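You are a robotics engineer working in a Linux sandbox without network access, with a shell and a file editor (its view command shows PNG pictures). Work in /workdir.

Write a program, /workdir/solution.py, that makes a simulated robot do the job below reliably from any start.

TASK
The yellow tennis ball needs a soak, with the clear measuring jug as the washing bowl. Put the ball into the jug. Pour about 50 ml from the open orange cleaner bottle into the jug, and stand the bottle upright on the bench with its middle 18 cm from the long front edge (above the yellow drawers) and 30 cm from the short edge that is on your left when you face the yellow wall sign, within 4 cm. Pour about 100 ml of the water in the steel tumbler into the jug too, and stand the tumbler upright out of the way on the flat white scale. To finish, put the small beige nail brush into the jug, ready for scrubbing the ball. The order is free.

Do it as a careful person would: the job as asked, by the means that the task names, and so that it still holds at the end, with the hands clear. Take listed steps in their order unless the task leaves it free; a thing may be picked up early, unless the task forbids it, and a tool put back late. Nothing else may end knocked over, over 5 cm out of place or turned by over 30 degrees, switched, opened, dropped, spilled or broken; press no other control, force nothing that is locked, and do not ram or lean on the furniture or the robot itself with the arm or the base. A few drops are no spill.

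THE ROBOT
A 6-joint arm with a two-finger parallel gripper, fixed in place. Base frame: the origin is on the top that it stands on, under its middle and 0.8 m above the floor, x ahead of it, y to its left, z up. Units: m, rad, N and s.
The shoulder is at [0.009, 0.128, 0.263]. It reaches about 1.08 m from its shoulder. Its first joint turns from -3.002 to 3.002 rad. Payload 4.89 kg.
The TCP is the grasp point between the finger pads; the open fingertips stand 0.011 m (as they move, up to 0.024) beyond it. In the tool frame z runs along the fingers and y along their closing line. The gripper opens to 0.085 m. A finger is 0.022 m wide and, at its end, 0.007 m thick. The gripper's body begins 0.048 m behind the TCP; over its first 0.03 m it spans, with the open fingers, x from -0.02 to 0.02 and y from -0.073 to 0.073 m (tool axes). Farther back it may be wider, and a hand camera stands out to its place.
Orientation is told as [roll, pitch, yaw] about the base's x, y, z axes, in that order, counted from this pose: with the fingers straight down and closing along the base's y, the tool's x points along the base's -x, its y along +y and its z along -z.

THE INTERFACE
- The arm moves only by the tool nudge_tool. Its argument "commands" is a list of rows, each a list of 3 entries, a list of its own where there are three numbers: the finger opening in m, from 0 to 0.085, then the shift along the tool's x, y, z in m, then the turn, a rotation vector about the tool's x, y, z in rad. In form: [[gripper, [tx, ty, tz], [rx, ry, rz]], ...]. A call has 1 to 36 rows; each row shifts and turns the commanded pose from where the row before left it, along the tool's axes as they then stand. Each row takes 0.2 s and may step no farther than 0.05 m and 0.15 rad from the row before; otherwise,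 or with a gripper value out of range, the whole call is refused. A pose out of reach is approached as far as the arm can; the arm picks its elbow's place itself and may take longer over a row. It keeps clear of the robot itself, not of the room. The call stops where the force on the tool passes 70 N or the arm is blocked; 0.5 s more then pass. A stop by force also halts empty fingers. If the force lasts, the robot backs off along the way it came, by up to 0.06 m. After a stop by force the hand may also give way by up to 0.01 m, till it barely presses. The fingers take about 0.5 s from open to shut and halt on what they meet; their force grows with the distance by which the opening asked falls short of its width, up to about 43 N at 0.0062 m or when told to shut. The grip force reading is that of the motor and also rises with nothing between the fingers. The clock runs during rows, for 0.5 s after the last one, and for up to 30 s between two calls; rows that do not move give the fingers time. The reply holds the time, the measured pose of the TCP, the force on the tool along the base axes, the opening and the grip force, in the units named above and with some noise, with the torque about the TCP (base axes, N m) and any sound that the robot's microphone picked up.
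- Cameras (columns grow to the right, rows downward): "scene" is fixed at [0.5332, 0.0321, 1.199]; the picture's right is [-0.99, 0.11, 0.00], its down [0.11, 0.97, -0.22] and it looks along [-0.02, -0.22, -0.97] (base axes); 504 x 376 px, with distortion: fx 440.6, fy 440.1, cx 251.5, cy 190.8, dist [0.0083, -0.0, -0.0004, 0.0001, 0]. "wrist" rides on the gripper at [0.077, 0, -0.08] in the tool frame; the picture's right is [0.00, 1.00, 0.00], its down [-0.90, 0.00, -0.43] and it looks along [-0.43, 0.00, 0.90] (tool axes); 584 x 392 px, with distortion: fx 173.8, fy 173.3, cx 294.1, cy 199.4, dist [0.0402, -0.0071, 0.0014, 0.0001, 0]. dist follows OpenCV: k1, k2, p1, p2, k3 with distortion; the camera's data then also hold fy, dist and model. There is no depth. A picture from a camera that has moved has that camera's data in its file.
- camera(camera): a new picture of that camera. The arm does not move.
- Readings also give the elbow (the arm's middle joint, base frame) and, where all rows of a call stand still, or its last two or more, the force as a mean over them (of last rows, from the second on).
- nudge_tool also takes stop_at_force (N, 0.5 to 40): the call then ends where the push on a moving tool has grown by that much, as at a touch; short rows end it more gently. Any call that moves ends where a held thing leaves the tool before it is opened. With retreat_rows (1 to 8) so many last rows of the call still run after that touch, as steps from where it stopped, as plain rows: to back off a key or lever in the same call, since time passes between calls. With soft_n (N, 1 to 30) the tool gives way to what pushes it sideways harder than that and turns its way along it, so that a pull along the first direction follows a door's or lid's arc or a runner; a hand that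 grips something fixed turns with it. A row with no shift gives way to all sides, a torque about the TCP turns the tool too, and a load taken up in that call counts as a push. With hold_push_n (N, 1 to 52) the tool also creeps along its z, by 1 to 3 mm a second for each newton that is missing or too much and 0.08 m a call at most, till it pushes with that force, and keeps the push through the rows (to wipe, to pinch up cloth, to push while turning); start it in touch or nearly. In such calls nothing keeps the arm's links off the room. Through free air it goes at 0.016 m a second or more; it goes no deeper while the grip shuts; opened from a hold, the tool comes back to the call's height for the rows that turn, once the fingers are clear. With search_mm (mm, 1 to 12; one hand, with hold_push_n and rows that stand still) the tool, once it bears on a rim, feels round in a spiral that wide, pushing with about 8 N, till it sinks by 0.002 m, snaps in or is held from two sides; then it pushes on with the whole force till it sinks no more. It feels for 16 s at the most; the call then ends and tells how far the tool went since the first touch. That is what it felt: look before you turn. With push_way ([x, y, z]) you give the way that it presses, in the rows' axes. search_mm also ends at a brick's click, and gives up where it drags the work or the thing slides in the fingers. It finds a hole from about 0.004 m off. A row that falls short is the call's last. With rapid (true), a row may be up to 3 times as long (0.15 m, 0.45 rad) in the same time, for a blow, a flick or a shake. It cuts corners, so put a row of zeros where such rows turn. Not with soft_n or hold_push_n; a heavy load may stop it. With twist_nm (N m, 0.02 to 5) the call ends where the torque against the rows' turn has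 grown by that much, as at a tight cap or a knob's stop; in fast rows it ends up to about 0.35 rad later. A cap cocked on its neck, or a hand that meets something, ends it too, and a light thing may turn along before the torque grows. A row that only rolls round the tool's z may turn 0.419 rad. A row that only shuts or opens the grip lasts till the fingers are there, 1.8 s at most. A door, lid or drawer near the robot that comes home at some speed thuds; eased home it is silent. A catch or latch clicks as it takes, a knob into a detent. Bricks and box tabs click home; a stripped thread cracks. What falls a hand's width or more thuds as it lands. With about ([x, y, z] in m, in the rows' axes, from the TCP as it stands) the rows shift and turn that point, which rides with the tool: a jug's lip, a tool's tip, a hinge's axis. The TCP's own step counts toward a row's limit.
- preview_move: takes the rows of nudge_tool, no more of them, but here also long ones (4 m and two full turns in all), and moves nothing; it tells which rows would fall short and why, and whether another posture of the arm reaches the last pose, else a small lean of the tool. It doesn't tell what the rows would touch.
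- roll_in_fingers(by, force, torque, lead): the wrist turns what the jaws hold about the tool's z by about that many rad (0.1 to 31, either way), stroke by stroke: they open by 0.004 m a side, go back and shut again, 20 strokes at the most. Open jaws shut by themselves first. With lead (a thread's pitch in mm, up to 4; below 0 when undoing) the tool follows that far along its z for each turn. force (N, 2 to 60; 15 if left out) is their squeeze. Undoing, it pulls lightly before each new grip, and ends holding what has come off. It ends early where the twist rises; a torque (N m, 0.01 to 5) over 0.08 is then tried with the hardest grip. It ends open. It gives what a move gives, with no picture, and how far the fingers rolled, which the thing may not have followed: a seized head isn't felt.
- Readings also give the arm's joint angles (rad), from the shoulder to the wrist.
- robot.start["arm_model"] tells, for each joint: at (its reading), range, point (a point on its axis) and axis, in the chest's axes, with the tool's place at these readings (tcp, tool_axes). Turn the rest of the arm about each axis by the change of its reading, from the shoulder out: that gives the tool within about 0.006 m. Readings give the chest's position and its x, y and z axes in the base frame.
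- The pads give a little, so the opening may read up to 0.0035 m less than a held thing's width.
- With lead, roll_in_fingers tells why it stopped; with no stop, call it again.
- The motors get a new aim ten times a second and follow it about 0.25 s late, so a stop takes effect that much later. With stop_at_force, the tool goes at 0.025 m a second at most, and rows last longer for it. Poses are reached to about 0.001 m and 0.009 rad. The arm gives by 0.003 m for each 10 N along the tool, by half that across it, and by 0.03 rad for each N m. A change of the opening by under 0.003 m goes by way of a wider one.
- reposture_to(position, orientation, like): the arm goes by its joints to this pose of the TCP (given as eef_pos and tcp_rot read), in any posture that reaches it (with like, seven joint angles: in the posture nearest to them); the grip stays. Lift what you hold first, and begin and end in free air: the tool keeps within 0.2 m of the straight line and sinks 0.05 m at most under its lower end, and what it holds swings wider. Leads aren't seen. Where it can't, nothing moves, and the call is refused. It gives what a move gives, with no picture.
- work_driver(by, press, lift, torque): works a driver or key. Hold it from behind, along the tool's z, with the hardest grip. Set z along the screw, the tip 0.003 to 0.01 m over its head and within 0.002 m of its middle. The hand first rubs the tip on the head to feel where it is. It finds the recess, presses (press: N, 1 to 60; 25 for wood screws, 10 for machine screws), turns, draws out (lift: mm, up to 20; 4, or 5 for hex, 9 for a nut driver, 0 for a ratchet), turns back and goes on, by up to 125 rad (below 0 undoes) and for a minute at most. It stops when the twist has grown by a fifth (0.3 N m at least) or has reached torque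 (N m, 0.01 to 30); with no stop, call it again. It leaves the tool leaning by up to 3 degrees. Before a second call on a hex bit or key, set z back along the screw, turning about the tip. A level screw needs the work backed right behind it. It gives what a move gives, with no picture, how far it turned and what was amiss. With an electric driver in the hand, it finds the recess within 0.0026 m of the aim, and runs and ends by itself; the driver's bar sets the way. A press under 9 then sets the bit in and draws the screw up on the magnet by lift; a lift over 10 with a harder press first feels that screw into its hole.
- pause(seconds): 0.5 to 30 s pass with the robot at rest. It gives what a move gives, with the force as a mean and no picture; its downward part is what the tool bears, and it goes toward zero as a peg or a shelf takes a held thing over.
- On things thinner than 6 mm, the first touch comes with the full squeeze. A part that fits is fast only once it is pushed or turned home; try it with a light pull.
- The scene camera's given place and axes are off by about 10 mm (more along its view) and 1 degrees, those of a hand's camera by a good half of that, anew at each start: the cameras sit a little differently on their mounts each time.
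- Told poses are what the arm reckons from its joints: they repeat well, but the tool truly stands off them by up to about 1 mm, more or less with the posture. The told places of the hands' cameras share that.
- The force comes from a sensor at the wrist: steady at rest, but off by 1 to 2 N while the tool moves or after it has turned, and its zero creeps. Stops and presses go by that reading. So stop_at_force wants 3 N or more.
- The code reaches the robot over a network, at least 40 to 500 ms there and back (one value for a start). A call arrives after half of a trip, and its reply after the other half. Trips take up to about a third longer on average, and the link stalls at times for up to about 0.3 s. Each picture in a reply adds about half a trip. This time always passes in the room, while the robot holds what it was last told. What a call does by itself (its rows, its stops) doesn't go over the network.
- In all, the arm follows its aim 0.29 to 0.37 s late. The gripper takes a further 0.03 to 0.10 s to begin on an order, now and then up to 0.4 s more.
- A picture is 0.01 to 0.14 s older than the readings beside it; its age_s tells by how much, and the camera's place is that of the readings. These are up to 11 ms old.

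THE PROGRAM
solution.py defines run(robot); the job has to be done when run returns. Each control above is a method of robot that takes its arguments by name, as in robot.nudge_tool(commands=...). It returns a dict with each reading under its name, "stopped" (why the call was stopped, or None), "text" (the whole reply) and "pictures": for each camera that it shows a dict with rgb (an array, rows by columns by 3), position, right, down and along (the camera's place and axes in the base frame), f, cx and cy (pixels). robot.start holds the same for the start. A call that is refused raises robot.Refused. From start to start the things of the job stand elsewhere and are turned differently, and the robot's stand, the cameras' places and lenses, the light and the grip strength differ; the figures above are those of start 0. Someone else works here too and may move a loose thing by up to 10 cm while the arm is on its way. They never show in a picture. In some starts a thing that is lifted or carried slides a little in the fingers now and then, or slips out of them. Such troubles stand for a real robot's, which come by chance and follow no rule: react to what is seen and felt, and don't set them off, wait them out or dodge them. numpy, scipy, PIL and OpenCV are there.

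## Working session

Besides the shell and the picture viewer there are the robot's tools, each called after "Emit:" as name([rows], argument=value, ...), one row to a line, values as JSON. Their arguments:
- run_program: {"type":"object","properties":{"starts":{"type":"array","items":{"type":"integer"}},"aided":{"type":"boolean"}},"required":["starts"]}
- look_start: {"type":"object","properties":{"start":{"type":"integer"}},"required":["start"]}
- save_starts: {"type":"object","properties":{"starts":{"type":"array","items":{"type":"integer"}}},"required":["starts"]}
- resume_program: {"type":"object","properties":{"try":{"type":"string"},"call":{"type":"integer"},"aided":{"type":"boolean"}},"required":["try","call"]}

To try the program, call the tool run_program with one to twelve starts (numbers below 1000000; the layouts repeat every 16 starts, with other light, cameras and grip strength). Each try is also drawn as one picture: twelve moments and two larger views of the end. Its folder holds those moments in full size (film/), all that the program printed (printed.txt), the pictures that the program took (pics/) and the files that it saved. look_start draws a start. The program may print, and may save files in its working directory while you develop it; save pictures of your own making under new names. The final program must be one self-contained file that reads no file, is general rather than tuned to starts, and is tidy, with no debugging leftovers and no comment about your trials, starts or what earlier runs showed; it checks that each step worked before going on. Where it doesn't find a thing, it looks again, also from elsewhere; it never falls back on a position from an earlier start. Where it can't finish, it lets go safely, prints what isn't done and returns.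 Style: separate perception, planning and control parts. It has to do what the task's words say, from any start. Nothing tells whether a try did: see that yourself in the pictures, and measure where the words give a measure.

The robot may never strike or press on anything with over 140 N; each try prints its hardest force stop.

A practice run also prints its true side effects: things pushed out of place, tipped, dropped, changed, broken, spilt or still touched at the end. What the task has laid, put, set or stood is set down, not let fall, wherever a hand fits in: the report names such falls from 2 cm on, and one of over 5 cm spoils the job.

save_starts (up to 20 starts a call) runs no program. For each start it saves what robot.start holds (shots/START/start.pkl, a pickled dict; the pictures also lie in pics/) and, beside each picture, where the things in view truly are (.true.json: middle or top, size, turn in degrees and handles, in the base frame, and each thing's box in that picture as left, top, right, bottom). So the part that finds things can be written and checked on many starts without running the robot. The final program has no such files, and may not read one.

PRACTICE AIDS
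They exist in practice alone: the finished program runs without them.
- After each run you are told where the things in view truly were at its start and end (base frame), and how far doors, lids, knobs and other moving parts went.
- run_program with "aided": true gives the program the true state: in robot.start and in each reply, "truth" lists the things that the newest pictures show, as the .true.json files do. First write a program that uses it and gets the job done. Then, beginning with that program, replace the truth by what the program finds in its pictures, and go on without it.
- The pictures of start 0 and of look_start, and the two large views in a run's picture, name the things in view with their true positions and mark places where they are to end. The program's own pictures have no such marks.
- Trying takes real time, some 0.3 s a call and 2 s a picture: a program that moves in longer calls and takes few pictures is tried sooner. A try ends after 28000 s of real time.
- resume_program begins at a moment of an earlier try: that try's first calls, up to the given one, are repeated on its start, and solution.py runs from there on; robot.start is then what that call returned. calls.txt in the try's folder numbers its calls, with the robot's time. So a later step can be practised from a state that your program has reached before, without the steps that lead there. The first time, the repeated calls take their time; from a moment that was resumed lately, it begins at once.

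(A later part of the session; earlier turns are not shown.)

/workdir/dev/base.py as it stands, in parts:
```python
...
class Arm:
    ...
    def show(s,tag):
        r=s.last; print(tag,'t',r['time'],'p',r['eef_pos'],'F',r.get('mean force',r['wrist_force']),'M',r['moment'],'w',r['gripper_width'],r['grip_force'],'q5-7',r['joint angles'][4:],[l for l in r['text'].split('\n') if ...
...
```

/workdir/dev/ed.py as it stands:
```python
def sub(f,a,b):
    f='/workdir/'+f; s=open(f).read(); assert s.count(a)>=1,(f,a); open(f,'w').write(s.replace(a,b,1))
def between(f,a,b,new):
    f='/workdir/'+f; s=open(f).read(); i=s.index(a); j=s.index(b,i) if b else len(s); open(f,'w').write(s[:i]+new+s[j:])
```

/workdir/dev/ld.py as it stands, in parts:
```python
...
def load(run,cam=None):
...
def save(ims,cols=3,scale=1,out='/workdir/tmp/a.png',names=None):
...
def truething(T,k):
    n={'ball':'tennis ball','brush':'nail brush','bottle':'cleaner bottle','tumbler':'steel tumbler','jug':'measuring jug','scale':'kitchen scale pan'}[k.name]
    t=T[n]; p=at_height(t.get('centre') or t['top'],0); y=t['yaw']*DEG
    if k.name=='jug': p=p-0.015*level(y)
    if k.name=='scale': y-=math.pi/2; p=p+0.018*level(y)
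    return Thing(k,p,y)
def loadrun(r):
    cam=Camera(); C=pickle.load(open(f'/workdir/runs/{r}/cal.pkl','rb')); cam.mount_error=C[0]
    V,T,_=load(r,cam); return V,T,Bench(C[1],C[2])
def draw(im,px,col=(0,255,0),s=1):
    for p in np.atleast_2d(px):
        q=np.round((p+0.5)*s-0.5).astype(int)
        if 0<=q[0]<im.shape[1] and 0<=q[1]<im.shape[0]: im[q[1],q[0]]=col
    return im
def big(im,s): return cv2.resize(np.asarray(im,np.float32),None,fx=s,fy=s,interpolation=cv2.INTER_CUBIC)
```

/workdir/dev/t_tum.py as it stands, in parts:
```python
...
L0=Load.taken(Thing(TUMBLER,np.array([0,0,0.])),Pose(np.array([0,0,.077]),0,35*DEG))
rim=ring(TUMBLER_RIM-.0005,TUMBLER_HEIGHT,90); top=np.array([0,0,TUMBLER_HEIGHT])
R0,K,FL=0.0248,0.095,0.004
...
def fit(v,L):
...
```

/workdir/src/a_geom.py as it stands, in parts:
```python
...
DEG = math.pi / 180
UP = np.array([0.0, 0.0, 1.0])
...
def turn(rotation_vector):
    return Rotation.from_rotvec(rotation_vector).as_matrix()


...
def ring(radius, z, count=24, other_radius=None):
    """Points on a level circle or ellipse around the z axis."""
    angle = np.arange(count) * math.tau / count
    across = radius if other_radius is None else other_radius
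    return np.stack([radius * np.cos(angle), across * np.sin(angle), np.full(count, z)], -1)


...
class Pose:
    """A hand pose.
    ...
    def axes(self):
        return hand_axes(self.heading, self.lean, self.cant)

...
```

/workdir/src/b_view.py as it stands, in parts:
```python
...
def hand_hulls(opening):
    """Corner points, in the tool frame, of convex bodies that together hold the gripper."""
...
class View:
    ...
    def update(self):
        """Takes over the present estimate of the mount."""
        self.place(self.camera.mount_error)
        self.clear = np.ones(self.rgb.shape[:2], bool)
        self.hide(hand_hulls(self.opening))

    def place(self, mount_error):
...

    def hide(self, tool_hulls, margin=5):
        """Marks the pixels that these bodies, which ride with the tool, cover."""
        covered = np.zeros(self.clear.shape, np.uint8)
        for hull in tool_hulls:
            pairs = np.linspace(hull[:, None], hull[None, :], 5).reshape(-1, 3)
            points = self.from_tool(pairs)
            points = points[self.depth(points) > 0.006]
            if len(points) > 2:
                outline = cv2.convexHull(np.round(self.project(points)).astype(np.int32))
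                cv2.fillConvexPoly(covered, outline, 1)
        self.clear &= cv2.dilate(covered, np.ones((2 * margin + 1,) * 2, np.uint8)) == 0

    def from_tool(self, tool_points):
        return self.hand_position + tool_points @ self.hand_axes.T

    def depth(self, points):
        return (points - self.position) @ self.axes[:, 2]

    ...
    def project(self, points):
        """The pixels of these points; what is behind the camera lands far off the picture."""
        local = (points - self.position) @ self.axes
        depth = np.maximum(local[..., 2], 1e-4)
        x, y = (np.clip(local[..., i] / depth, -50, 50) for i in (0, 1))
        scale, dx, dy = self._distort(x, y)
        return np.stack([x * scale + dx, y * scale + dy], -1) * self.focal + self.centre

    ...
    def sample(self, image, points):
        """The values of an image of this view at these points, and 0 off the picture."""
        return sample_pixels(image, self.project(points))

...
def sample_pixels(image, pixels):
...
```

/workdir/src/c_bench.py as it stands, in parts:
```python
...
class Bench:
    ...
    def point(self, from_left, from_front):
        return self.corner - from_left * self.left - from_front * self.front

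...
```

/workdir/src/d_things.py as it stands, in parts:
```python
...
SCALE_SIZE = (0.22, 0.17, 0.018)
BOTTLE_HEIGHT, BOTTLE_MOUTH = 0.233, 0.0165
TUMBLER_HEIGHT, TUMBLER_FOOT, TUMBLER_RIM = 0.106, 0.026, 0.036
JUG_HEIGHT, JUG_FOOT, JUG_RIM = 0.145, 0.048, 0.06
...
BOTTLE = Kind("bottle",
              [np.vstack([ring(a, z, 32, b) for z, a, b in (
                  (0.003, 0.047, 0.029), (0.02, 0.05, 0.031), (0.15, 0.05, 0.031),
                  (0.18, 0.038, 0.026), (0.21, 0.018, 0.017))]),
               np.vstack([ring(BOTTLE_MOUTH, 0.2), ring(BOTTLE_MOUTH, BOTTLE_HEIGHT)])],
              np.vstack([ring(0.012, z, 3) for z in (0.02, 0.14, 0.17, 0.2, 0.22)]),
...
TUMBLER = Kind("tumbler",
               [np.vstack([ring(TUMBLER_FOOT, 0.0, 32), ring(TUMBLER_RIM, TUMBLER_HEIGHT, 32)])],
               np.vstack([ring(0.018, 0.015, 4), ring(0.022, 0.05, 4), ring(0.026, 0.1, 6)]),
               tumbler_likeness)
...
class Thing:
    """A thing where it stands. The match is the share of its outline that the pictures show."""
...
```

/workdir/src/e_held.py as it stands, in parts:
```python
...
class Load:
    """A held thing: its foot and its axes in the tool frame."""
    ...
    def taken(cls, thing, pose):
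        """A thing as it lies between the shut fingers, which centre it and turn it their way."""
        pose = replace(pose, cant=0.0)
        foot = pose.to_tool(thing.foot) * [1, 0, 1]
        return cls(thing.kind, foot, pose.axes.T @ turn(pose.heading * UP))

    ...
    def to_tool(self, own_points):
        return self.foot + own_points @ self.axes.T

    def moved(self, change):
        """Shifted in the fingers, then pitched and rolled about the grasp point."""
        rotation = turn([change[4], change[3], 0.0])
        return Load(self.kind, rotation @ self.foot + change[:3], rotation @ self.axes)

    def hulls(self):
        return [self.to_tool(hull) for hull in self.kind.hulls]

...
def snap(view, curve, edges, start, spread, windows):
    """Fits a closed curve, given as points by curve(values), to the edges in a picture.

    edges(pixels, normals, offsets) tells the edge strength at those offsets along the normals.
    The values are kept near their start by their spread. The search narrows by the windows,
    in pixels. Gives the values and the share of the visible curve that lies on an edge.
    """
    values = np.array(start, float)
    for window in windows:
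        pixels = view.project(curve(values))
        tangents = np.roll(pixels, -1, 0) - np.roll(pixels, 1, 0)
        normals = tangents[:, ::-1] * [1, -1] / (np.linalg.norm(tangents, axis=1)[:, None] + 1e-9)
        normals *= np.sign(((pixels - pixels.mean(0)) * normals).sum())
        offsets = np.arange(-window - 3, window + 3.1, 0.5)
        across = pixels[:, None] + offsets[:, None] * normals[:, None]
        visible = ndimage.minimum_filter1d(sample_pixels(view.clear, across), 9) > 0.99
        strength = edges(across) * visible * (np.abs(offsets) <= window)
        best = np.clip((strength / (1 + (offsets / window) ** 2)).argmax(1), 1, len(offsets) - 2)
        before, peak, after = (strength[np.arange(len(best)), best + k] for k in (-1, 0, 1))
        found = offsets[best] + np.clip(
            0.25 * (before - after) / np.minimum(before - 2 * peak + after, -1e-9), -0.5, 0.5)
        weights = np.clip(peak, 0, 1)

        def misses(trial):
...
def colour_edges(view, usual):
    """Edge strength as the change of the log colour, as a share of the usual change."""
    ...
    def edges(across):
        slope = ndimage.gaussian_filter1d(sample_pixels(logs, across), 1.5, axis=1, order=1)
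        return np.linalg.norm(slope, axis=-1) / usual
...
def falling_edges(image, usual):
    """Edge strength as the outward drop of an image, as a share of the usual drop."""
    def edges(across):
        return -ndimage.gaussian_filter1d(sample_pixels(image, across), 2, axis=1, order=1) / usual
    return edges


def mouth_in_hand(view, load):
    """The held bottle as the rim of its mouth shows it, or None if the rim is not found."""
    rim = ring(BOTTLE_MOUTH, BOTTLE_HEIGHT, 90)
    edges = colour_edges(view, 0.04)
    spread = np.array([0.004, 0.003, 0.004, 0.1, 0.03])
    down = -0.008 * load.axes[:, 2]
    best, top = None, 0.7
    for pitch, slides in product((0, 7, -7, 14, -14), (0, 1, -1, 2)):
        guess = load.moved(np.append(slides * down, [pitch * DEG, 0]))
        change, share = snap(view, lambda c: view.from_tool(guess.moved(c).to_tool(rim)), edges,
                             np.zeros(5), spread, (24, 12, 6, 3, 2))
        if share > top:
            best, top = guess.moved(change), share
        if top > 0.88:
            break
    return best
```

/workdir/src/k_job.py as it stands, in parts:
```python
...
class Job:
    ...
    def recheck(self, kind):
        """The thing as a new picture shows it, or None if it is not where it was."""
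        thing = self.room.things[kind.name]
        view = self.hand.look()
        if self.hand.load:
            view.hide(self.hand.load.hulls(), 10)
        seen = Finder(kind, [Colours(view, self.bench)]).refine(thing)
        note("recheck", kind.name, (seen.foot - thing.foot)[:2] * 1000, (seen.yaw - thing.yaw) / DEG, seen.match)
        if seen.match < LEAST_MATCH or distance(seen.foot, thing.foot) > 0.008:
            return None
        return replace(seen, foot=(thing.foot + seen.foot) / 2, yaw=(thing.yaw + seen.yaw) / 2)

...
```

View /workdir/tmp/a.png

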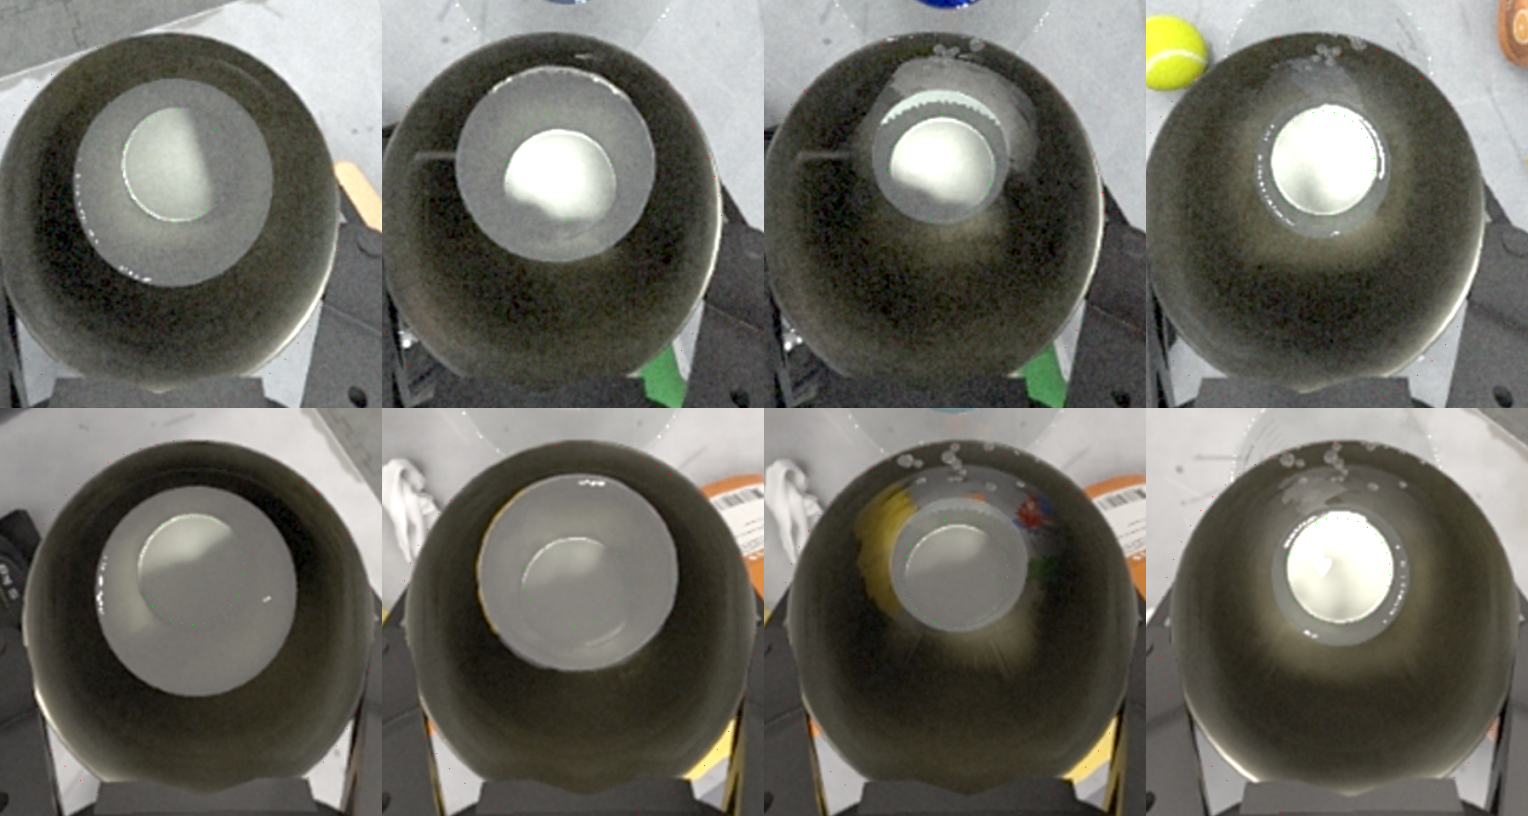

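```bash
cd /workdir && cat > tmp/v.py <<'E'
exec(open('/workdir/dev/t_tum.py').read().split("if __name__")[0])
for r in (0,2,7):
    V,T,b=loadrun('015_start%d'%r); t=truething(T,TUMBLER); print(r,t.foot)
    for k in ['n47','n48','n49','n50','n51','n52']:
        v=V[k]
        p,sh=snap(v,lambda c:ring(c[2],.106,90)+[c[0],c[1],0],colour_edges(v,0.04),np.array([t.foot[0],t.foot[1],.034]),np.array([.004,.004,.004]),(6,4,2))
        ed=falling_edges(np.log(cv2.GaussianBlur(v.rgb.mean(-1),(0,0),.7)+10),0.04)
        q,s2=max((snap(v,lambda c:ring(R0+K*c[2],c[2],90)+[c[0],c[1],0],ed,np.array([p[0],p[1],z]),np.array([.002,.002,.01]),(4,3,2)) for z in (.06,.07,.08)),key=lambda a:a[1])
        print(k,(v.position-t.foot).round(3),((p-t.foot)*1000).round(1),round(sh,2),((q-t.foot)*1000).round(1),round(s2,2))
E
python3 tmp/v.py
```

```text
0 [0.375 0.022 0.   ]
n47 [-0.03  -0.095  0.349] [ 0.3 -2.7 34.3] 0.91 [ 1.9  6.7 52.7] 0.91
n48 [-0.017 -0.064  0.3  ] [ 0.5 -2.4 34.6] 0.88 [ 1.5  1.5 61.5] 0.91
n49 [-0.009 -0.038  0.26 ] [ 0.3 -2.3 34.8] 0.95 [ 0.6 -2.  66.5] 0.95
n50 [ 0.001 -0.014  0.222] [ 0.5 -2.1 34.7] 0.95 [ 0.7 -1.8 65. ] 0.95
n51 [0.011 0.01  0.185] [ 0.9 -1.4 34.3] 0.88 [ 0.3 -2.4 65.4] 0.95
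n52 [0.011 0.01  0.185] [ 3.2  0.7 32.2] 0.79 [ 2.  -2.4 65.5] 0.93
2 [0.371 0.016 0.   ]
n47 [-0.017  0.099  0.349] [-0.2  2.5 34.5] 0.8 [-0.3  0.5 67.1] 0.71
n48 [-0.011  0.065  0.302] [-0.3  1.5 34.6] 0.84 [ 0.1 -3.6 60.8] 0.91
n49 [-0.004  0.036  0.26 ] [-0.1  1.3 34.7] 0.95 [-0.3  0.3 66. ] 0.95
n50 [0.    0.011 0.224] [-0.1  1.1 34.9] 0.95 [-0.   0.6 65.5] 0.95
n51 [ 0.004 -0.014  0.186] [-0.2  0.8 34.8] 0.9 [-0.3  1.3 65.9] 0.95
n52 [ 0.004 -0.015  0.187] [-0.7 -0.4 34.7] 0.84 [-0.9  0.3 66. ] 0.96
7 [ 0.33  -0.041  0.   ]
n47 [ 0.086 -0.049  0.35 ] [ 1.7  0.1 34.6] 0.82 [-4.   2.7 60.3] 0.69
n48 [ 0.057 -0.034  0.299] [ 1.3  0.5 34.8] 0.87 [-2.2  2.1 62.8] 0.83
n49 [ 0.032 -0.018  0.259] [ 1.3  0.7 34.8] 0.95 [ 0.2  0.9 65.7] 0.95
n50 [ 0.01  -0.006  0.222] [ 1.   1.2 34.9] 0.95 [ 0.4  1.1 65.8] 0.95
n51 [-0.012  0.008  0.185] [ 0.6  1.2 34.7] 0.81 [ 1.4  0.6 66.3] 0.95
n52 [-0.013  0.007  0.185] [ 0.9  1.5 35.3] 0.84 [ 1.2  1.5 66.6] 0.97
```

```bash
cd /workdir && sed -i 's/rim=ring(TUMBLER_RIM-.0005/rim=ring(.0348/' dev/t_tum.py && python3 dev/t_tum.py | cut -c1-170
```

```text
0
         n52 lean 39.2 [-1.7  0.7 82.8] 0.72 | z 69.8 0.91 ml 166 tilt 4.4 [(12, 0.73), (38, 0.41), (54, 0.46), (70, 0.91), (70, 0.91), (87, 0.3)]
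         n54 lean 38.9 [-1.5  1.2 82.3] 0.77 | z 69.3 0.96 ml 165 tilt 4.0 [(12, 0.71), (38, 0.47), (54, 0.49), (69, 0.95), (69, 0.96), (84, 0.3)]
   tumbler20 lean 40.4 [-2.4  0.6 84. ] 0.75 | z 68.0 0.96 ml 162 tilt 25.3 [(22, 0.45), (48, 0.49), (56, 0.47), (56, 0.47), (68, 0.96), (71, 0.89)]
   tumbler30 lean 33.7 [ 0.4 -5.1 81.8] 0.54 | z 15.1 0.55 ml 24 tilt 28.8 [(15, 0.55), (49, 0.45), (42, 0.51), (52, 0.38), (72, 0.27), (80, 0.32)]
   tumbler40 lean 43.0 [-1.3  0.4 82.8] 0.86 | z 59.2 0.62 ml 140 tilt 48.0 [(21, 0.12), (53, 0.28), (57, 0.29), (60, 0.37), (59, 0.62), (64, 0.6)]
 tumbler69'' lean 34.1 [-6.   0.3 83.1] 0.83 | z 35.4 0.55 ml 95 tilt 68.1 [(28, 0.43), (35, 0.54), (35, 0.55), (55, 0.32), (74, 0.18), (92, 0.26)]
  tumbler40' lean 36.9 [-4.1  1.5 83.1] 0.75 | z 32.1 0.81 ml 65 tilt 42.3 [(32, 0.81), (32, 0.77), (32, 0.74), (62, 0.63), (62, 0.65), (71, 0.55)]
  tumbler30' lean 36.7 [-3.5  0.4 82.9] 0.83 | z 33.4 0.87 ml 67 tilt 31.4 [(33, 0.87), (33, 0.87), (49, 0.66), (57, 0.6), (73, 0.38), (75, 0.4)]
    tumbler0 lean 36.1 [-2.9  1.  82.2] 0.79 | z 6.4 0.82 ml 5 tilt 1.3 [(6, 0.82), (26, 0.79), (29, 0.78), (65, 0.59), (69, 0.57), (82, 0.63)]
2
         n52 lean 38.8 [-0.3  0.4 82.2] 0.86 | z 69.4 0.96 ml 165 tilt 3.7 [(12, 0.71), (37, 0.45), (68, 0.91), (69, 0.95), (69, 0.96), (86, 0.46)]
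         n54 lean 40.8 [-0.6  0.4 85.9] 0.73 | z 72.4 0.93 ml 174 tilt 5.6 [(15, 0.77), (40, 0.43), (63, 0.44), (71, 0.91), (72, 0.93), (77, 0.79)]
   tumbler20 lean 40.7 [-1.2  0.9 84.7] 0.84 | z 69.1 0.95 ml 165 tilt 25.6 [(19, 0.6), (20, 0.56), (57, 0.32), (69, 0.91), (69, 0.95), (70, 0.95)]
   tumbler30 lean 39.0 [ 0.2  0.1 84.6] 0.84 | z 68.0 0.96 ml 163 tilt 33.9 [(30, 0.08), (57, 0.39), (61, 0.38), (68, 0.96), (68, 0.96), (70, 0.93)]
   tumbler40 lean 45.7 [-0.1  1.2 84.6] 0.84 | z 57.6 0.67 ml 136 tilt 50.7 [(42, 0.23), (55, 0.27), (57, 0.37), (57, 0.42), (58, 0.67), (70, 0.47)]
 tumbler69'' lean 34.6 [-4.4  0.8 81.9] 0.76 | z 34.1 0.79 ml 93 tilt 68.7 [(23, 0.6), (29, 0.61), (29, 0.7), (34, 0.79), (65, 0.41), (70, 0.42)]
  tumbler40' lean 38.0 [-3.1  1.1 85. ] 0.81 | z 33.4 0.87 ml 68 tilt 42.9 [(33, 0.87), (33, 0.84), (34, 0.77), (57, 0.71), (61, 0.57), (73, 0.46)]
  tumbler30' lean 36.7 [-2.4  0.3 88.1] 0.66 | z 37.5 0.94 ml 77 tilt 31.9 [(38, 0.94), (38, 0.94), (38, 0.94), (58, 0.57), (73, 0.73), (75, 0.56)]
    tumbler0 lean 36.0 [-1.6  0.4 82.4] 0.83 | z 7.1 0.90 ml 6 tilt 1.3 [(7, 0.9), (29, 0.74), (29, 0.79), (61, 0.73), (74, 0.62), (86, 0.47)]
7
         n52 lean 38.8 [-0.9  1.2 81.2] 0.79 | z 69.5 0.96 ml 165 tilt 4.0 [(13, 0.44), (51, 0.44), (56, 0.48), (70, 0.93), (70, 0.96), (83, 0.12)]
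         n54 lean 38.9 [-0.7  1.2 81.7] 0.87 | z 69.6 0.95 ml 166 tilt 4.1 [(11, 0.4), (54, 0.41), (67, 0.76), (70, 0.93), (70, 0.95), (85, 0.06)]
   tumbler20 lean 39.1 [-1.5  1.4 81.1] 0.78 | z 67.6 0.91 ml 160 tilt 24.1 [(8, 0.38), (51, 0.35), (53, 0.31), (68, 0.91), (68, 0.91), (71, 0.72)]
   tumbler30 lean 40.2 [-1.   0.9 80.8] 0.85 | z 64.3 0.92 ml 152 tilt 35.3 [(15, 0.04), (34, 0.01), (61, 0.43), (64, 0.92), (65, 0.86), (70, 0.59)]
   tumbler40 lean 41.2 [-0.7  1.3 80.9] 0.78 | z 59.9 0.66 ml 141 tilt 46.1 [(36, 0.01), (43, 0.01), (59, 0.45), (59, 0.43), (60, 0.66), (71, 0.54)]
 tumbler69'' lean 32.9 [-5.   2.1 80.2] 0.87 | z 37.4 0.55 ml 96 tilt 66.7 [(29, 0.53), (37, 0.55), (39, 0.55), (52, 0.48), (61, 0.39), (79, 0.36)]
  tumbler40' lean 36.6 [-3.   1.2 81.4] 0.72 | z 33.4 0.82 ml 68 tilt 41.7 [(33, 0.82), (33, 0.82), (44, 0.62), (54, 0.78), (69, 0.61), (71, 0.62)]
  tumbler30' lean 36.2 [-3.2  1.3 80.8] 0.85 | z 34.2 0.82 ml 68 tilt 31.1 [(33, 0.81), (34, 0.82), (36, 0.82), (62, 0.67), (68, 0.55), (72, 0.53)]
    tumbler0 lean 35.9 [-2.4  1.1 81.3] 0.79 | z 7.2 0.94 ml 6 tilt 1.1 [(7, 0.94), (29, 0.71), (35, 0.88), (63, 0.8), (69, 0.84), (85, 0.33)]
45 175; 50 156; 55 134; 60 108; 65 79; 69 57; 72 42; 75 28; 
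```

```bash
cd /workdir && cat > tmp/v.py <<'E'
exec(open('/workdir/dev/t_tum.py').read().split("if __name__")[0])
ims=[]
for r in (0,2,7):
    V,T,b=loadrun('015_start%d'%r)
    for k in ['n52']:
        v=V[k]; im=big(255*(v.rgb/255)**.6*1.25*(0.8+0.2*v.clear[...,None]),3)
        N,sh,c,s2,ml,tilt,w,al=fit(v,L0)
        for d in ((0,0),(.34,0),(0,.34),(.34,.34)):
            draw(im,v.project(v.from_tool(L0.to_tool(rim)))+d,(255,0,0),3)
            draw(im,v.project(v.from_tool(N.to_tool(rim)))+d,(0,255,0),3)
        ims.append(im[500:1100,600:1160])
save(ims,3,0.9)
E
python3 tmp/v.py
```

```text
(no output)
```

View /workdir/tmp/a.png

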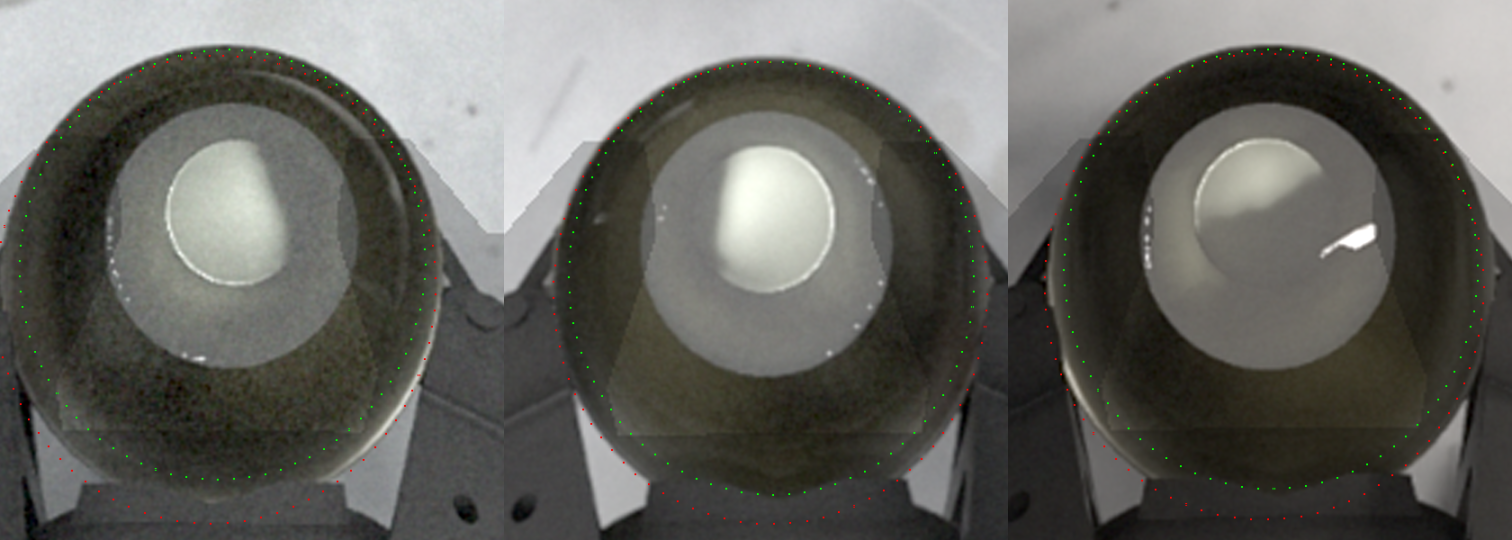

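```bash
cd /workdir && cat > tmp/e.py <<'E'
exec(open('/workdir/dev/ed.py').read())
sub('src/b_view.py','''        self.clear = np.ones(self.rgb.shape[:2], bool)
        self.hide(hand_hulls(self.opening))
''','''        self.clear = self.uncovered(hand_hulls(self.opening))
''')
between('src/b_view.py','    def hide(self','    def from_tool','''    def uncovered(self, tool_hulls, margin=5):
        """The pixels that these bodies, which ride with the tool, leave free."""
        covered = np.zeros(self.rgb.shape[:2], np.uint8)
        for hull in tool_hulls:
            pairs = np.linspace(hull[:, None], hull[None, :], 5).reshape(-1, 3)
            points = self.from_tool(pairs)
            points = points[self.depth(points) > 0.006]
            if len(points) > 2:
                outline = cv2.convexHull(np.round(self.project(points)).astype(np.int32))
                cv2.fillConvexPoly(covered, outline, 1)
        return cv2.dilate(covered, np.ones((2 * margin + 1,) * 2, np.uint8)) == 0

''')
sub('src/k_job.py','view.hide(self.hand.load.hulls(), 10)','view.clear &= view.uncovered(self.hand.load.hulls(), 10)')
sub('src/e_held.py','''    edges(pixels, normals, offsets) tells the edge strength at those offsets along the normals.
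''','''    edges(pixels) tells the edge strength along rows of pixels that cross the curve outward.
''')
sub('src/e_held.py','''    values = np.array(start, float)
''','''    values = np.array(start, float)
    beside_palm = view.uncovered(hand_hulls(view.opening)[-1:], 2)
''')
sub('src/e_held.py','sample_pixels(view.clear, across)','sample_pixels(beside_palm, across)')
E
python3 tmp/e.py; python3 dev/t_tum.py | cut -c1-170
```

```text
0
         n52 lean 35.3 [-1.3  0.8 76.6] 0.90 | z 65.2 0.94 ml 152 tilt 0.7 [(9, 0.73), (48, 0.45), (65, 0.94), (65, 0.94), (65, 0.94), (84, 0.3)]
         n54 lean 35.3 [-1.2  1.3 76.9] 0.90 | z 65.1 0.94 ml 152 tilt 0.4 [(9, 0.71), (28, 0.38), (65, 0.94), (65, 0.94), (65, 0.94), (84, 0.31)]
   tumbler20 lean 34.9 [-2.  1. 77.] 0.88 | z 64.7 0.94 ml 151 tilt 19.9 [(19, 0.45), (26, 0.36), (65, 0.94), (65, 0.94), (65, 0.94), (78, 0.4)]
   tumbler30 lean 36.4 [-1.8  1.2 76.6] 0.83 | z 63.5 0.94 ml 149 tilt 31.4 [(22, 0.48), (29, 0.48), (64, 0.94), (64, 0.94), (64, 0.94), (78, 0.26)]
   tumbler40 lean 36.9 [-1.4  0.9 76.7] 0.73 | z 61.7 0.83 ml 145 tilt 41.9 [(32, 0.1), (43, 0.13), (62, 0.83), (62, 0.7), (61, 0.81), (86, 0.27)]
 tumbler69'' lean 32.4 [-5.   0.8 76.9] 0.64 | z 29.9 0.55 ml 79 tilt 66.3 [(24, 0.48), (30, 0.55), (55, 0.35), (59, 0.26), (81, 0.26), (92, 0.31)]
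  tumbler40' lean 35.1 [-2.8  1.3 76.7] 0.70 | z 29.1 0.88 ml 57 tilt 40.4 [(29, 0.88), (29, 0.88), (48, 0.56), (63, 0.65), (63, 0.68), (82, 0.26)]
  tumbler30' lean 34.9 [-2.3  0.8 77.2] 0.76 | z 30.4 0.88 ml 59 tilt 29.7 [(30, 0.88), (30, 0.88), (51, 0.68), (65, 0.45), (69, 0.47), (76, 0.44)]
    tumbler0 lean 37.0 [-0.7  1.4 77.1] 0.89 | z 23.6 0.74 ml 42 tilt 2.1 [(24, 0.7), (24, 0.74), (56, 0.65), (58, 0.71), (70, 0.6), (80, 0.43)]
2
         n52 lean 35.6 [-0.1  0.4 77.1] 0.89 | z 65.3 0.94 ml 153 tilt 0.5 [(9, 0.71), (36, 0.26), (65, 0.94), (66, 0.94), (66, 0.94), (87, 0.42)]
         n54 lean 35.0 [-0.1  0.3 76.9] 0.79 | z 65.4 0.94 ml 153 tilt 0.4 [(9, 0.77), (36, 0.21), (65, 0.94), (66, 0.94), (66, 0.94), (80, 0.4)]
   tumbler20 lean 35.2 [-0.9  0.3 76.4] 0.78 | z 65.4 0.94 ml 154 tilt 20.2 [(13, 0.6), (18, 0.55), (65, 0.94), (66, 0.94), (66, 0.94), (75, 0.36)]
   tumbler30 lean 36.5 [-0.1 -0.1 76.7] 0.67 | z 63.9 0.94 ml 150 tilt 31.4 [(26, 0.09), (54, 0.4), (64, 0.94), (64, 0.94), (64, 0.94), (89, 0.13)]
   tumbler40 lean 37.6 [-0.3  0.  76.4] 0.81 | z 62.2 0.83 ml 147 tilt 42.6 [(24, 0.23), (56, 0.48), (62, 0.83), (61, 0.77), (61, 0.78), (74, 0.32)]
 tumbler69'' lean 32.8 [-3.2  0.7 76.4] 0.73 | z 27.5 0.65 ml 75 tilt 66.9 [(24, 0.55), (27, 0.65), (38, 0.6), (65, 0.43), (72, 0.39), (92, 0.3)]
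  tumbler40' lean 35.3 [-1.3  0.2 76.4] 0.78 | z 30.0 0.94 ml 59 tilt 40.3 [(30, 0.94), (30, 0.94), (52, 0.57), (62, 0.73), (63, 0.66), (82, 0.27)]
  tumbler30' lean 34.9 [-1.3  0.4 76.9] 0.67 | z 31.1 0.94 ml 61 tilt 30.1 [(31, 0.94), (31, 0.94), (45, 0.73), (68, 0.66), (69, 0.64), (87, 0.12)]
    tumbler0 lean 36.6 [ 0.3  0.2 77.2] 0.78 | z 25.5 0.78 ml 46 tilt 1.6 [(26, 0.78), (25, 0.78), (52, 0.66), (58, 0.74), (71, 0.53), (81, 0.45)]
7
         n52 lean 35.1 [-0.8  1.2 75.7] 0.88 | z 65.0 0.94 ml 151 tilt 0.4 [(10, 0.45), (35, 0.29), (65, 0.94), (66, 0.94), (66, 0.94), (79, 0.35)]
         n54 lean 35.1 [-0.5  1.2 76.1] 0.86 | z 65.1 0.94 ml 152 tilt 0.5 [(8, 0.4), (35, 0.26), (65, 0.94), (66, 0.94), (66, 0.94), (71, 0.44)]
   tumbler20 lean 35.4 [-1.5  1.3 76. ] 0.77 | z 65.0 0.94 ml 152 tilt 20.4 [(8, 0.58), (23, 0.13), (65, 0.94), (65, 0.94), (65, 0.94), (82, 0.08)]
   tumbler30 lean 36.9 [-0.7  0.9 75.6] 0.82 | z 63.8 0.94 ml 150 tilt 32.0 [(19, 0.03), (37, 0.06), (64, 0.94), (64, 0.94), (64, 0.94), (83, 0.05)]
   tumbler40 lean 40.5 [ 1.2  1.  75.6] 0.84 | z 61.9 0.81 ml 147 tilt 45.5 [(34, 0.01), (41, 0.17), (63, 0.75), (63, 0.7), (62, 0.81), (70, 0.44)]
 tumbler69'' lean 31.8 [-4.2  2.2 75.1] 0.84 | z 30.1 0.57 ml 78 tilt 65.7 [(30, 0.57), (36, 0.51), (47, 0.52), (71, 0.31), (69, 0.32), (77, 0.29)]
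  tumbler40' lean 34.9 [-1.9  1.2 75.7] 0.81 | z 30.6 0.92 ml 61 tilt 40.0 [(31, 0.92), (31, 0.92), (51, 0.75), (61, 0.69), (65, 0.61), (86, 0.12)]
  tumbler30' lean 35.0 [-2.1  1.2 75.8] 0.85 | z 30.7 0.90 ml 60 tilt 29.9 [(31, 0.9), (31, 0.9), (44, 0.74), (61, 0.55), (68, 0.49), (74, 0.27)]
    tumbler0 lean 31.6 [-2.9  0.5 76.2] 0.83 | z 67.2 0.79 ml 158 tilt 3.4 [(26, 0.71), (26, 0.71), (45, 0.69), (58, 0.78), (67, 0.79), (81, 0.22)]
45 175; 50 156; 55 134; 60 108; 65 79; 69 57; 72 42; 75 28; 
```

```bash
cd /workdir && cat > tmp/e.py <<'E'
exec(open('/workdir/dev/ed.py').read())
sub('src/d_things.py','BOTTLE_HEIGHT, BOTTLE_MOUTH = 0.233, 0.0165','BOTTLE_HEIGHT, BOTTLE_MOUTH, BOTTLE_LIP = 0.233, 0.0165, 0.248')
sub('src/d_things.py','0.106, 0.026, 0.036','0.106, 0.026, 0.0348')
sub('src/e_held.py','''    def moved(self, change):
        """Shifted in the fingers, then pitched and rolled about the grasp point."""
        rotation = turn([change[4], change[3], 0.0])
        return Load(self.kind, rotation @ self.foot + change[:3], rotation @ self.axes)
''','''    def moved(self, change, pivot=np.zeros(3)):
        """Pitched and rolled in the fingers by the last two values, and shifted by the others."""
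        rotation = turn([change[4], change[3], 0.0])
        return Load(self.kind, pivot + rotation @ (self.foot - pivot) + change[:3],
                    rotation @ self.axes)

    def up(self, hand_axes_):
        """The room's vertical in the thing's own axes."""
        return (hand_axes_ @ self.axes)[2]

    def tilt(self, hand_axes_):
        return math.acos(np.clip(self.up(hand_axes_)[2], -1, 1))
''')
between('src/e_held.py','def mouth_in_hand',None,'''def fit_rim(view, load, rim, spread, windows):
    """A held vessel moved so that its rim lies on the picture's edges, and how much of it does."""
    change, share = snap(view, lambda c: view.from_tool(load.moved(c).to_tool(rim)),
                         colour_edges(view, 0.04), np.zeros(5), np.array(spread), windows)
    return load.moved(change), share


def bottle_in_hand(view, load):
    """The held bottle as the rim of its mouth shows it, or None if the rim is not found."""
    down = -0.008 * load.axes[:, 2]
    best, top = None, 0.7
    for pitch, slides in product((0, 7, -7, 14, -14), (0, 1, -1, 2)):
        found, share = fit_rim(view, load.moved(np.append(slides * down, [pitch * DEG, 0])),
                               ring(BOTTLE_MOUTH, BOTTLE_HEIGHT, 90),
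                               (0.004, 0.003, 0.004, 0.1, 0.03), (24, 12, 6, 3, 2))
        if share > top:
            best, top = found, share
        if top > 0.88:
            break
    return best


def bottle_weight(view, load):
    """The weight in g of the nearly level bottle, or None if its blue cleaner does not show.

    Through the mouth the camera sees how far the cleaner has run up the bottle's shoulder.
    """
    camera = ((view.position - view.hand_position) @ view.hand_axes - load.foot) @ load.axes
    x = np.linspace(-0.0155, 0.0155, 160)
    strips = np.stack(np.broadcast_arrays(
        x, camera[1] / 4 + np.array([[-0.0006], [0], [0.0006]]), BOTTLE_HEIGHT), -1)
    red, _, blue = view.sample(cv2.GaussianBlur(view.rgb, (0, 0), 0.7),
                               view.from_tool(load.to_tool(strips))).mean(0).T + 3
    drop = -ndimage.gaussian_filter1d((blue - red) / (blue + red), 2, order=1)
    edge = drop[3:-3].argmax() + 3
    if drop[edge] < 0.03:
        return None
    spread = (x[edge] - camera[0]) / (camera[2] - BOTTLE_HEIGHT)
    depth = (x[edge] - 0.0077) / (0.541 - spread)  # where the line of sight meets the shoulder
    off_axis = 1000 * (x[edge] + spread * depth)
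    past = load.tilt(view.hand_axes) / DEG - 88
    return 363.6 - 21.8 * past - (13.85 - 0.5 * past) * (off_axis - 20)


def tumbler_bore(z):
    return 0.0248 + 0.095 * z


def water_under(height, tilt):
    """The ml that the tilted tumbler holds under a surface which meets its axis at a height."""
    z = np.linspace(0.004, TUMBLER_HEIGHT, 200)
    chord = np.clip((height - z) / max(math.tan(tilt), 1e-6) / tumbler_bore(z), -1, 1)
    areas = tumbler_bore(z) ** 2 * (math.pi / 2 + np.arcsin(chord) + chord * np.sqrt(1 - chord ** 2))
    return 1.02e6 * areas.mean() * np.ptp(z)


def tumbler_in_hand(view, load):
    """The held tumbler as its rim and its waterline show it, and the ml of water in it.

    The rim gives its place and the level waterline its lean. What is not found is None.
    """
    rim = ring(TUMBLER_RIM, TUMBLER_HEIGHT, 90)
    down = -0.008 * load.axes[:, 2]
    load, share = max((fit_rim(view, load.moved(np.append(slides * down, [0, 0])), rim,
                               (0.004, 0.003, 0.004, 0.01, 0.005), (16, 8, 4, 2))
                       for slides in (0, 1)), key=lambda fit: fit[1])
    if share < 0.5:
        return None, None

    def leaning(values):
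        return load.moved(np.append(np.zeros(3), values[1:]), load.to_tool(TUMBLER_HEIGHT * UP))

    def waterline(values):
        up, circle = leaning(values).up(view.hand_axes), ring(1, 0, 72)
        rise = circle @ up / up[2]
        z = (values[0] - tumbler_bore(0) * rise) / (1 + (tumbler_bore(1) - tumbler_bore(0)) * rise)
        z = np.clip(z, 0.004, TUMBLER_HEIGHT)[:, None]
        return view.from_tool(leaning(values).to_tool(circle * tumbler_bore(z) + z * UP))

    edges = falling_edges(np.log(cv2.GaussianBlur(view.rgb.mean(-1), (0, 0), 0.7) + 10), 0.04)
    fits = [snap(view, waterline, edges, np.array([height, 0, 0]), np.array([0.01, 0.04, 0.02]),
                 (5, 3, 2)) for height in np.arange(0.025, 0.09, 0.012)]
    values, share = max(fits, key=lambda fit: fit[1] * (fit[0][0] > 0.018))
    if share < 0.82:
        return load, None
    return leaning(values), water_under(values[0], leaning(values).tilt(view.hand_axes))
''')
E
python3 tmp/e.py
cat > dev/t_gauge.py <<'E'
exec(open('/workdir/dev/ld.py').read())
L0=Load.taken(Thing(BOTTLE,np.array([0,0,0.])),Pose(np.array([0,0,.148]),0,58*DEG))
W={'018_start0':[386,360,322,263],'018_start10':[386,339,293,236],'018_start3':[386,373,360,316]}
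f=lambda w:'  -' if w is None else '%3.0f'%w
for run,w in W.items():
    V,T,b=loadrun(run)
    for c in range(3):
        for ab,ts in (('a',(75,80,84,86,88)),('b',(80,84,86,88))):
            o=[]
            for t in ts:
                v=V[f'c{c}{ab}{t}']; L=bottle_in_hand(v,L0); x=bottle_weight(v,L); o.append('%.1f:%s'%(L.tilt(v.hand_axes)/DEG,f(x and x-w[c+(ab=='b')])))
            print(run,ab,w[c+(ab=='b')],o)
for r in (0,2,3,7):
    V,T,b=loadrun('015_start%d'%r); o=[]
    for k in ('78','82','85','87','88','89',"88'","85'","82'"):
        v=V['bottle'+k]; L=bottle_in_hand(v,L0); o.append('%.1f:%s'%(L.tilt(v.hand_axes)/DEG,f(bottle_weight(v,L))))
    print(r,o)
L0=Load.taken(Thing(TUMBLER,np.array([0,0,0.])),Pose(np.array([0,0,.077]),0,35*DEG))
for r in (0,2,7):
    V,T,b=loadrun('015_start%d'%r); o=[]
    for k in ['n52','n54','tumbler20','tumbler30','tumbler40',"tumbler40'","tumbler30'",'tumbler0']:
        t0=time.time(); L,ml=tumbler_in_hand(V[k],L0); o.append('%.1f:%s'%(L.upright_lean/DEG,f(ml)))
    print(r,o,time.time()-t0)
E
python3 dev/t_gauge.py
```

```text
018_start0 a 386 ['72.8:-29', '78.0:  6', '84.2: -3', '85.8: -6', '88.0: -1']
018_start0 b 360 ['80.4:-15', '83.8: -2', '86.1:  5', '70.7:366']
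018_start0 a 360 ['75.2:-19', '79.7: -9', '84.2:  4', '85.9:  3', '88.2: -6']
018_start0 b 322 ['80.1:-16', '83.9:-10', '85.8: -2', '88.0: 18']
018_start0 a 322 ['74.9: 37', '79.9:  5', '83.8: 15', '85.9:  1', '88.3: -5']
018_start0 b 263 ['80.3: -9', '84.1:-13', '86.2:  4', '87.7:-21']
018_start10 a 386 ['75.0: 13', '80.0:  9', '84.0:  0', '86.2: -3', '87.7: -9']
018_start10 b 339 ['80.0:-31', '83.9:-10', '85.9: -3', '88.3:141']
018_start10 a 339 ['75.0:  4', '79.6:  3', '84.3: 10', '85.8: 11', '88.1: -0']
018_start10 b 293 ['80.0:  2', '83.9:  0', '86.0:  3', '87.8: 96']
018_start10 a 293 ['75.0:  6', '79.9: 11', '84.2:  8', '85.8: 13', '88.1:  6']
018_start10 b 236 ['80.1:  9', '84.0:  7', '86.0: -2', '87.6:  1']
018_start3 a 386 ['75.1:-18', '79.9: -6', '84.1:  4', '86.0: -2', '88.1:-15']
018_start3 b 373 ['79.9: -7', '83.9: -5', '85.9:-28', '88.3:  6']
018_start3 a 373 ['75.1:-18', '80.0: -2', '84.2:  2', '85.8: -1', '88.0: -7']
018_start3 b 360 ['79.9:-12', '84.0: -5', '86.0:-11', '88.0: 14']
018_start3 a 360 ['75.4: -1', '79.8:  6', '84.0:  5', '86.1:  2', '87.9: -6']
018_start3 b 316 ['79.8:-19', '84.1:  4', '86.0:  6', '87.8: 23']
0 ['78.2:377', '81.9:387', '85.1:385', '87.3:384', '88.1:396', '88.8:386', '88.1:311', '84.8:333', '81.8:322']
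2 ['76.4:374', '78.3:378', '79.2:389', '81.2:393', '82.4:381', '83.3:386', '82.0:388', '78.9:376', '75.9:377']
3 ['78.5:  -', '82.7:389', '85.4:384', '87.5:383', '88.3:390', '89.4:385', '88.3:313', '85.3:335', '82.3:341']
7 ['76.3:376', '80.4:383', '82.8:385', '85.5:381', '86.3:382', '87.2:379', '86.3:366', '83.2:377', '79.9:367']
0 ['35.3:155', '35.3:155', '34.9:154', '36.4:151', '36.9:148', '35.1: 59', '34.9: 60', '34.9:  -'] 0.24767422676086426
2 ['35.6:155', '35.0:155', '35.2:156', '36.6:153', '37.6:150', '35.3: 61', '34.9: 62', '35.2:  -'] 0.24057483673095703
7 ['35.1:154', '35.1:155', '35.4:155', '36.9:153', '34.9:  -', '34.9: 62', '35.0: 61', '35.2:  -'] 0.22282648086547852
```

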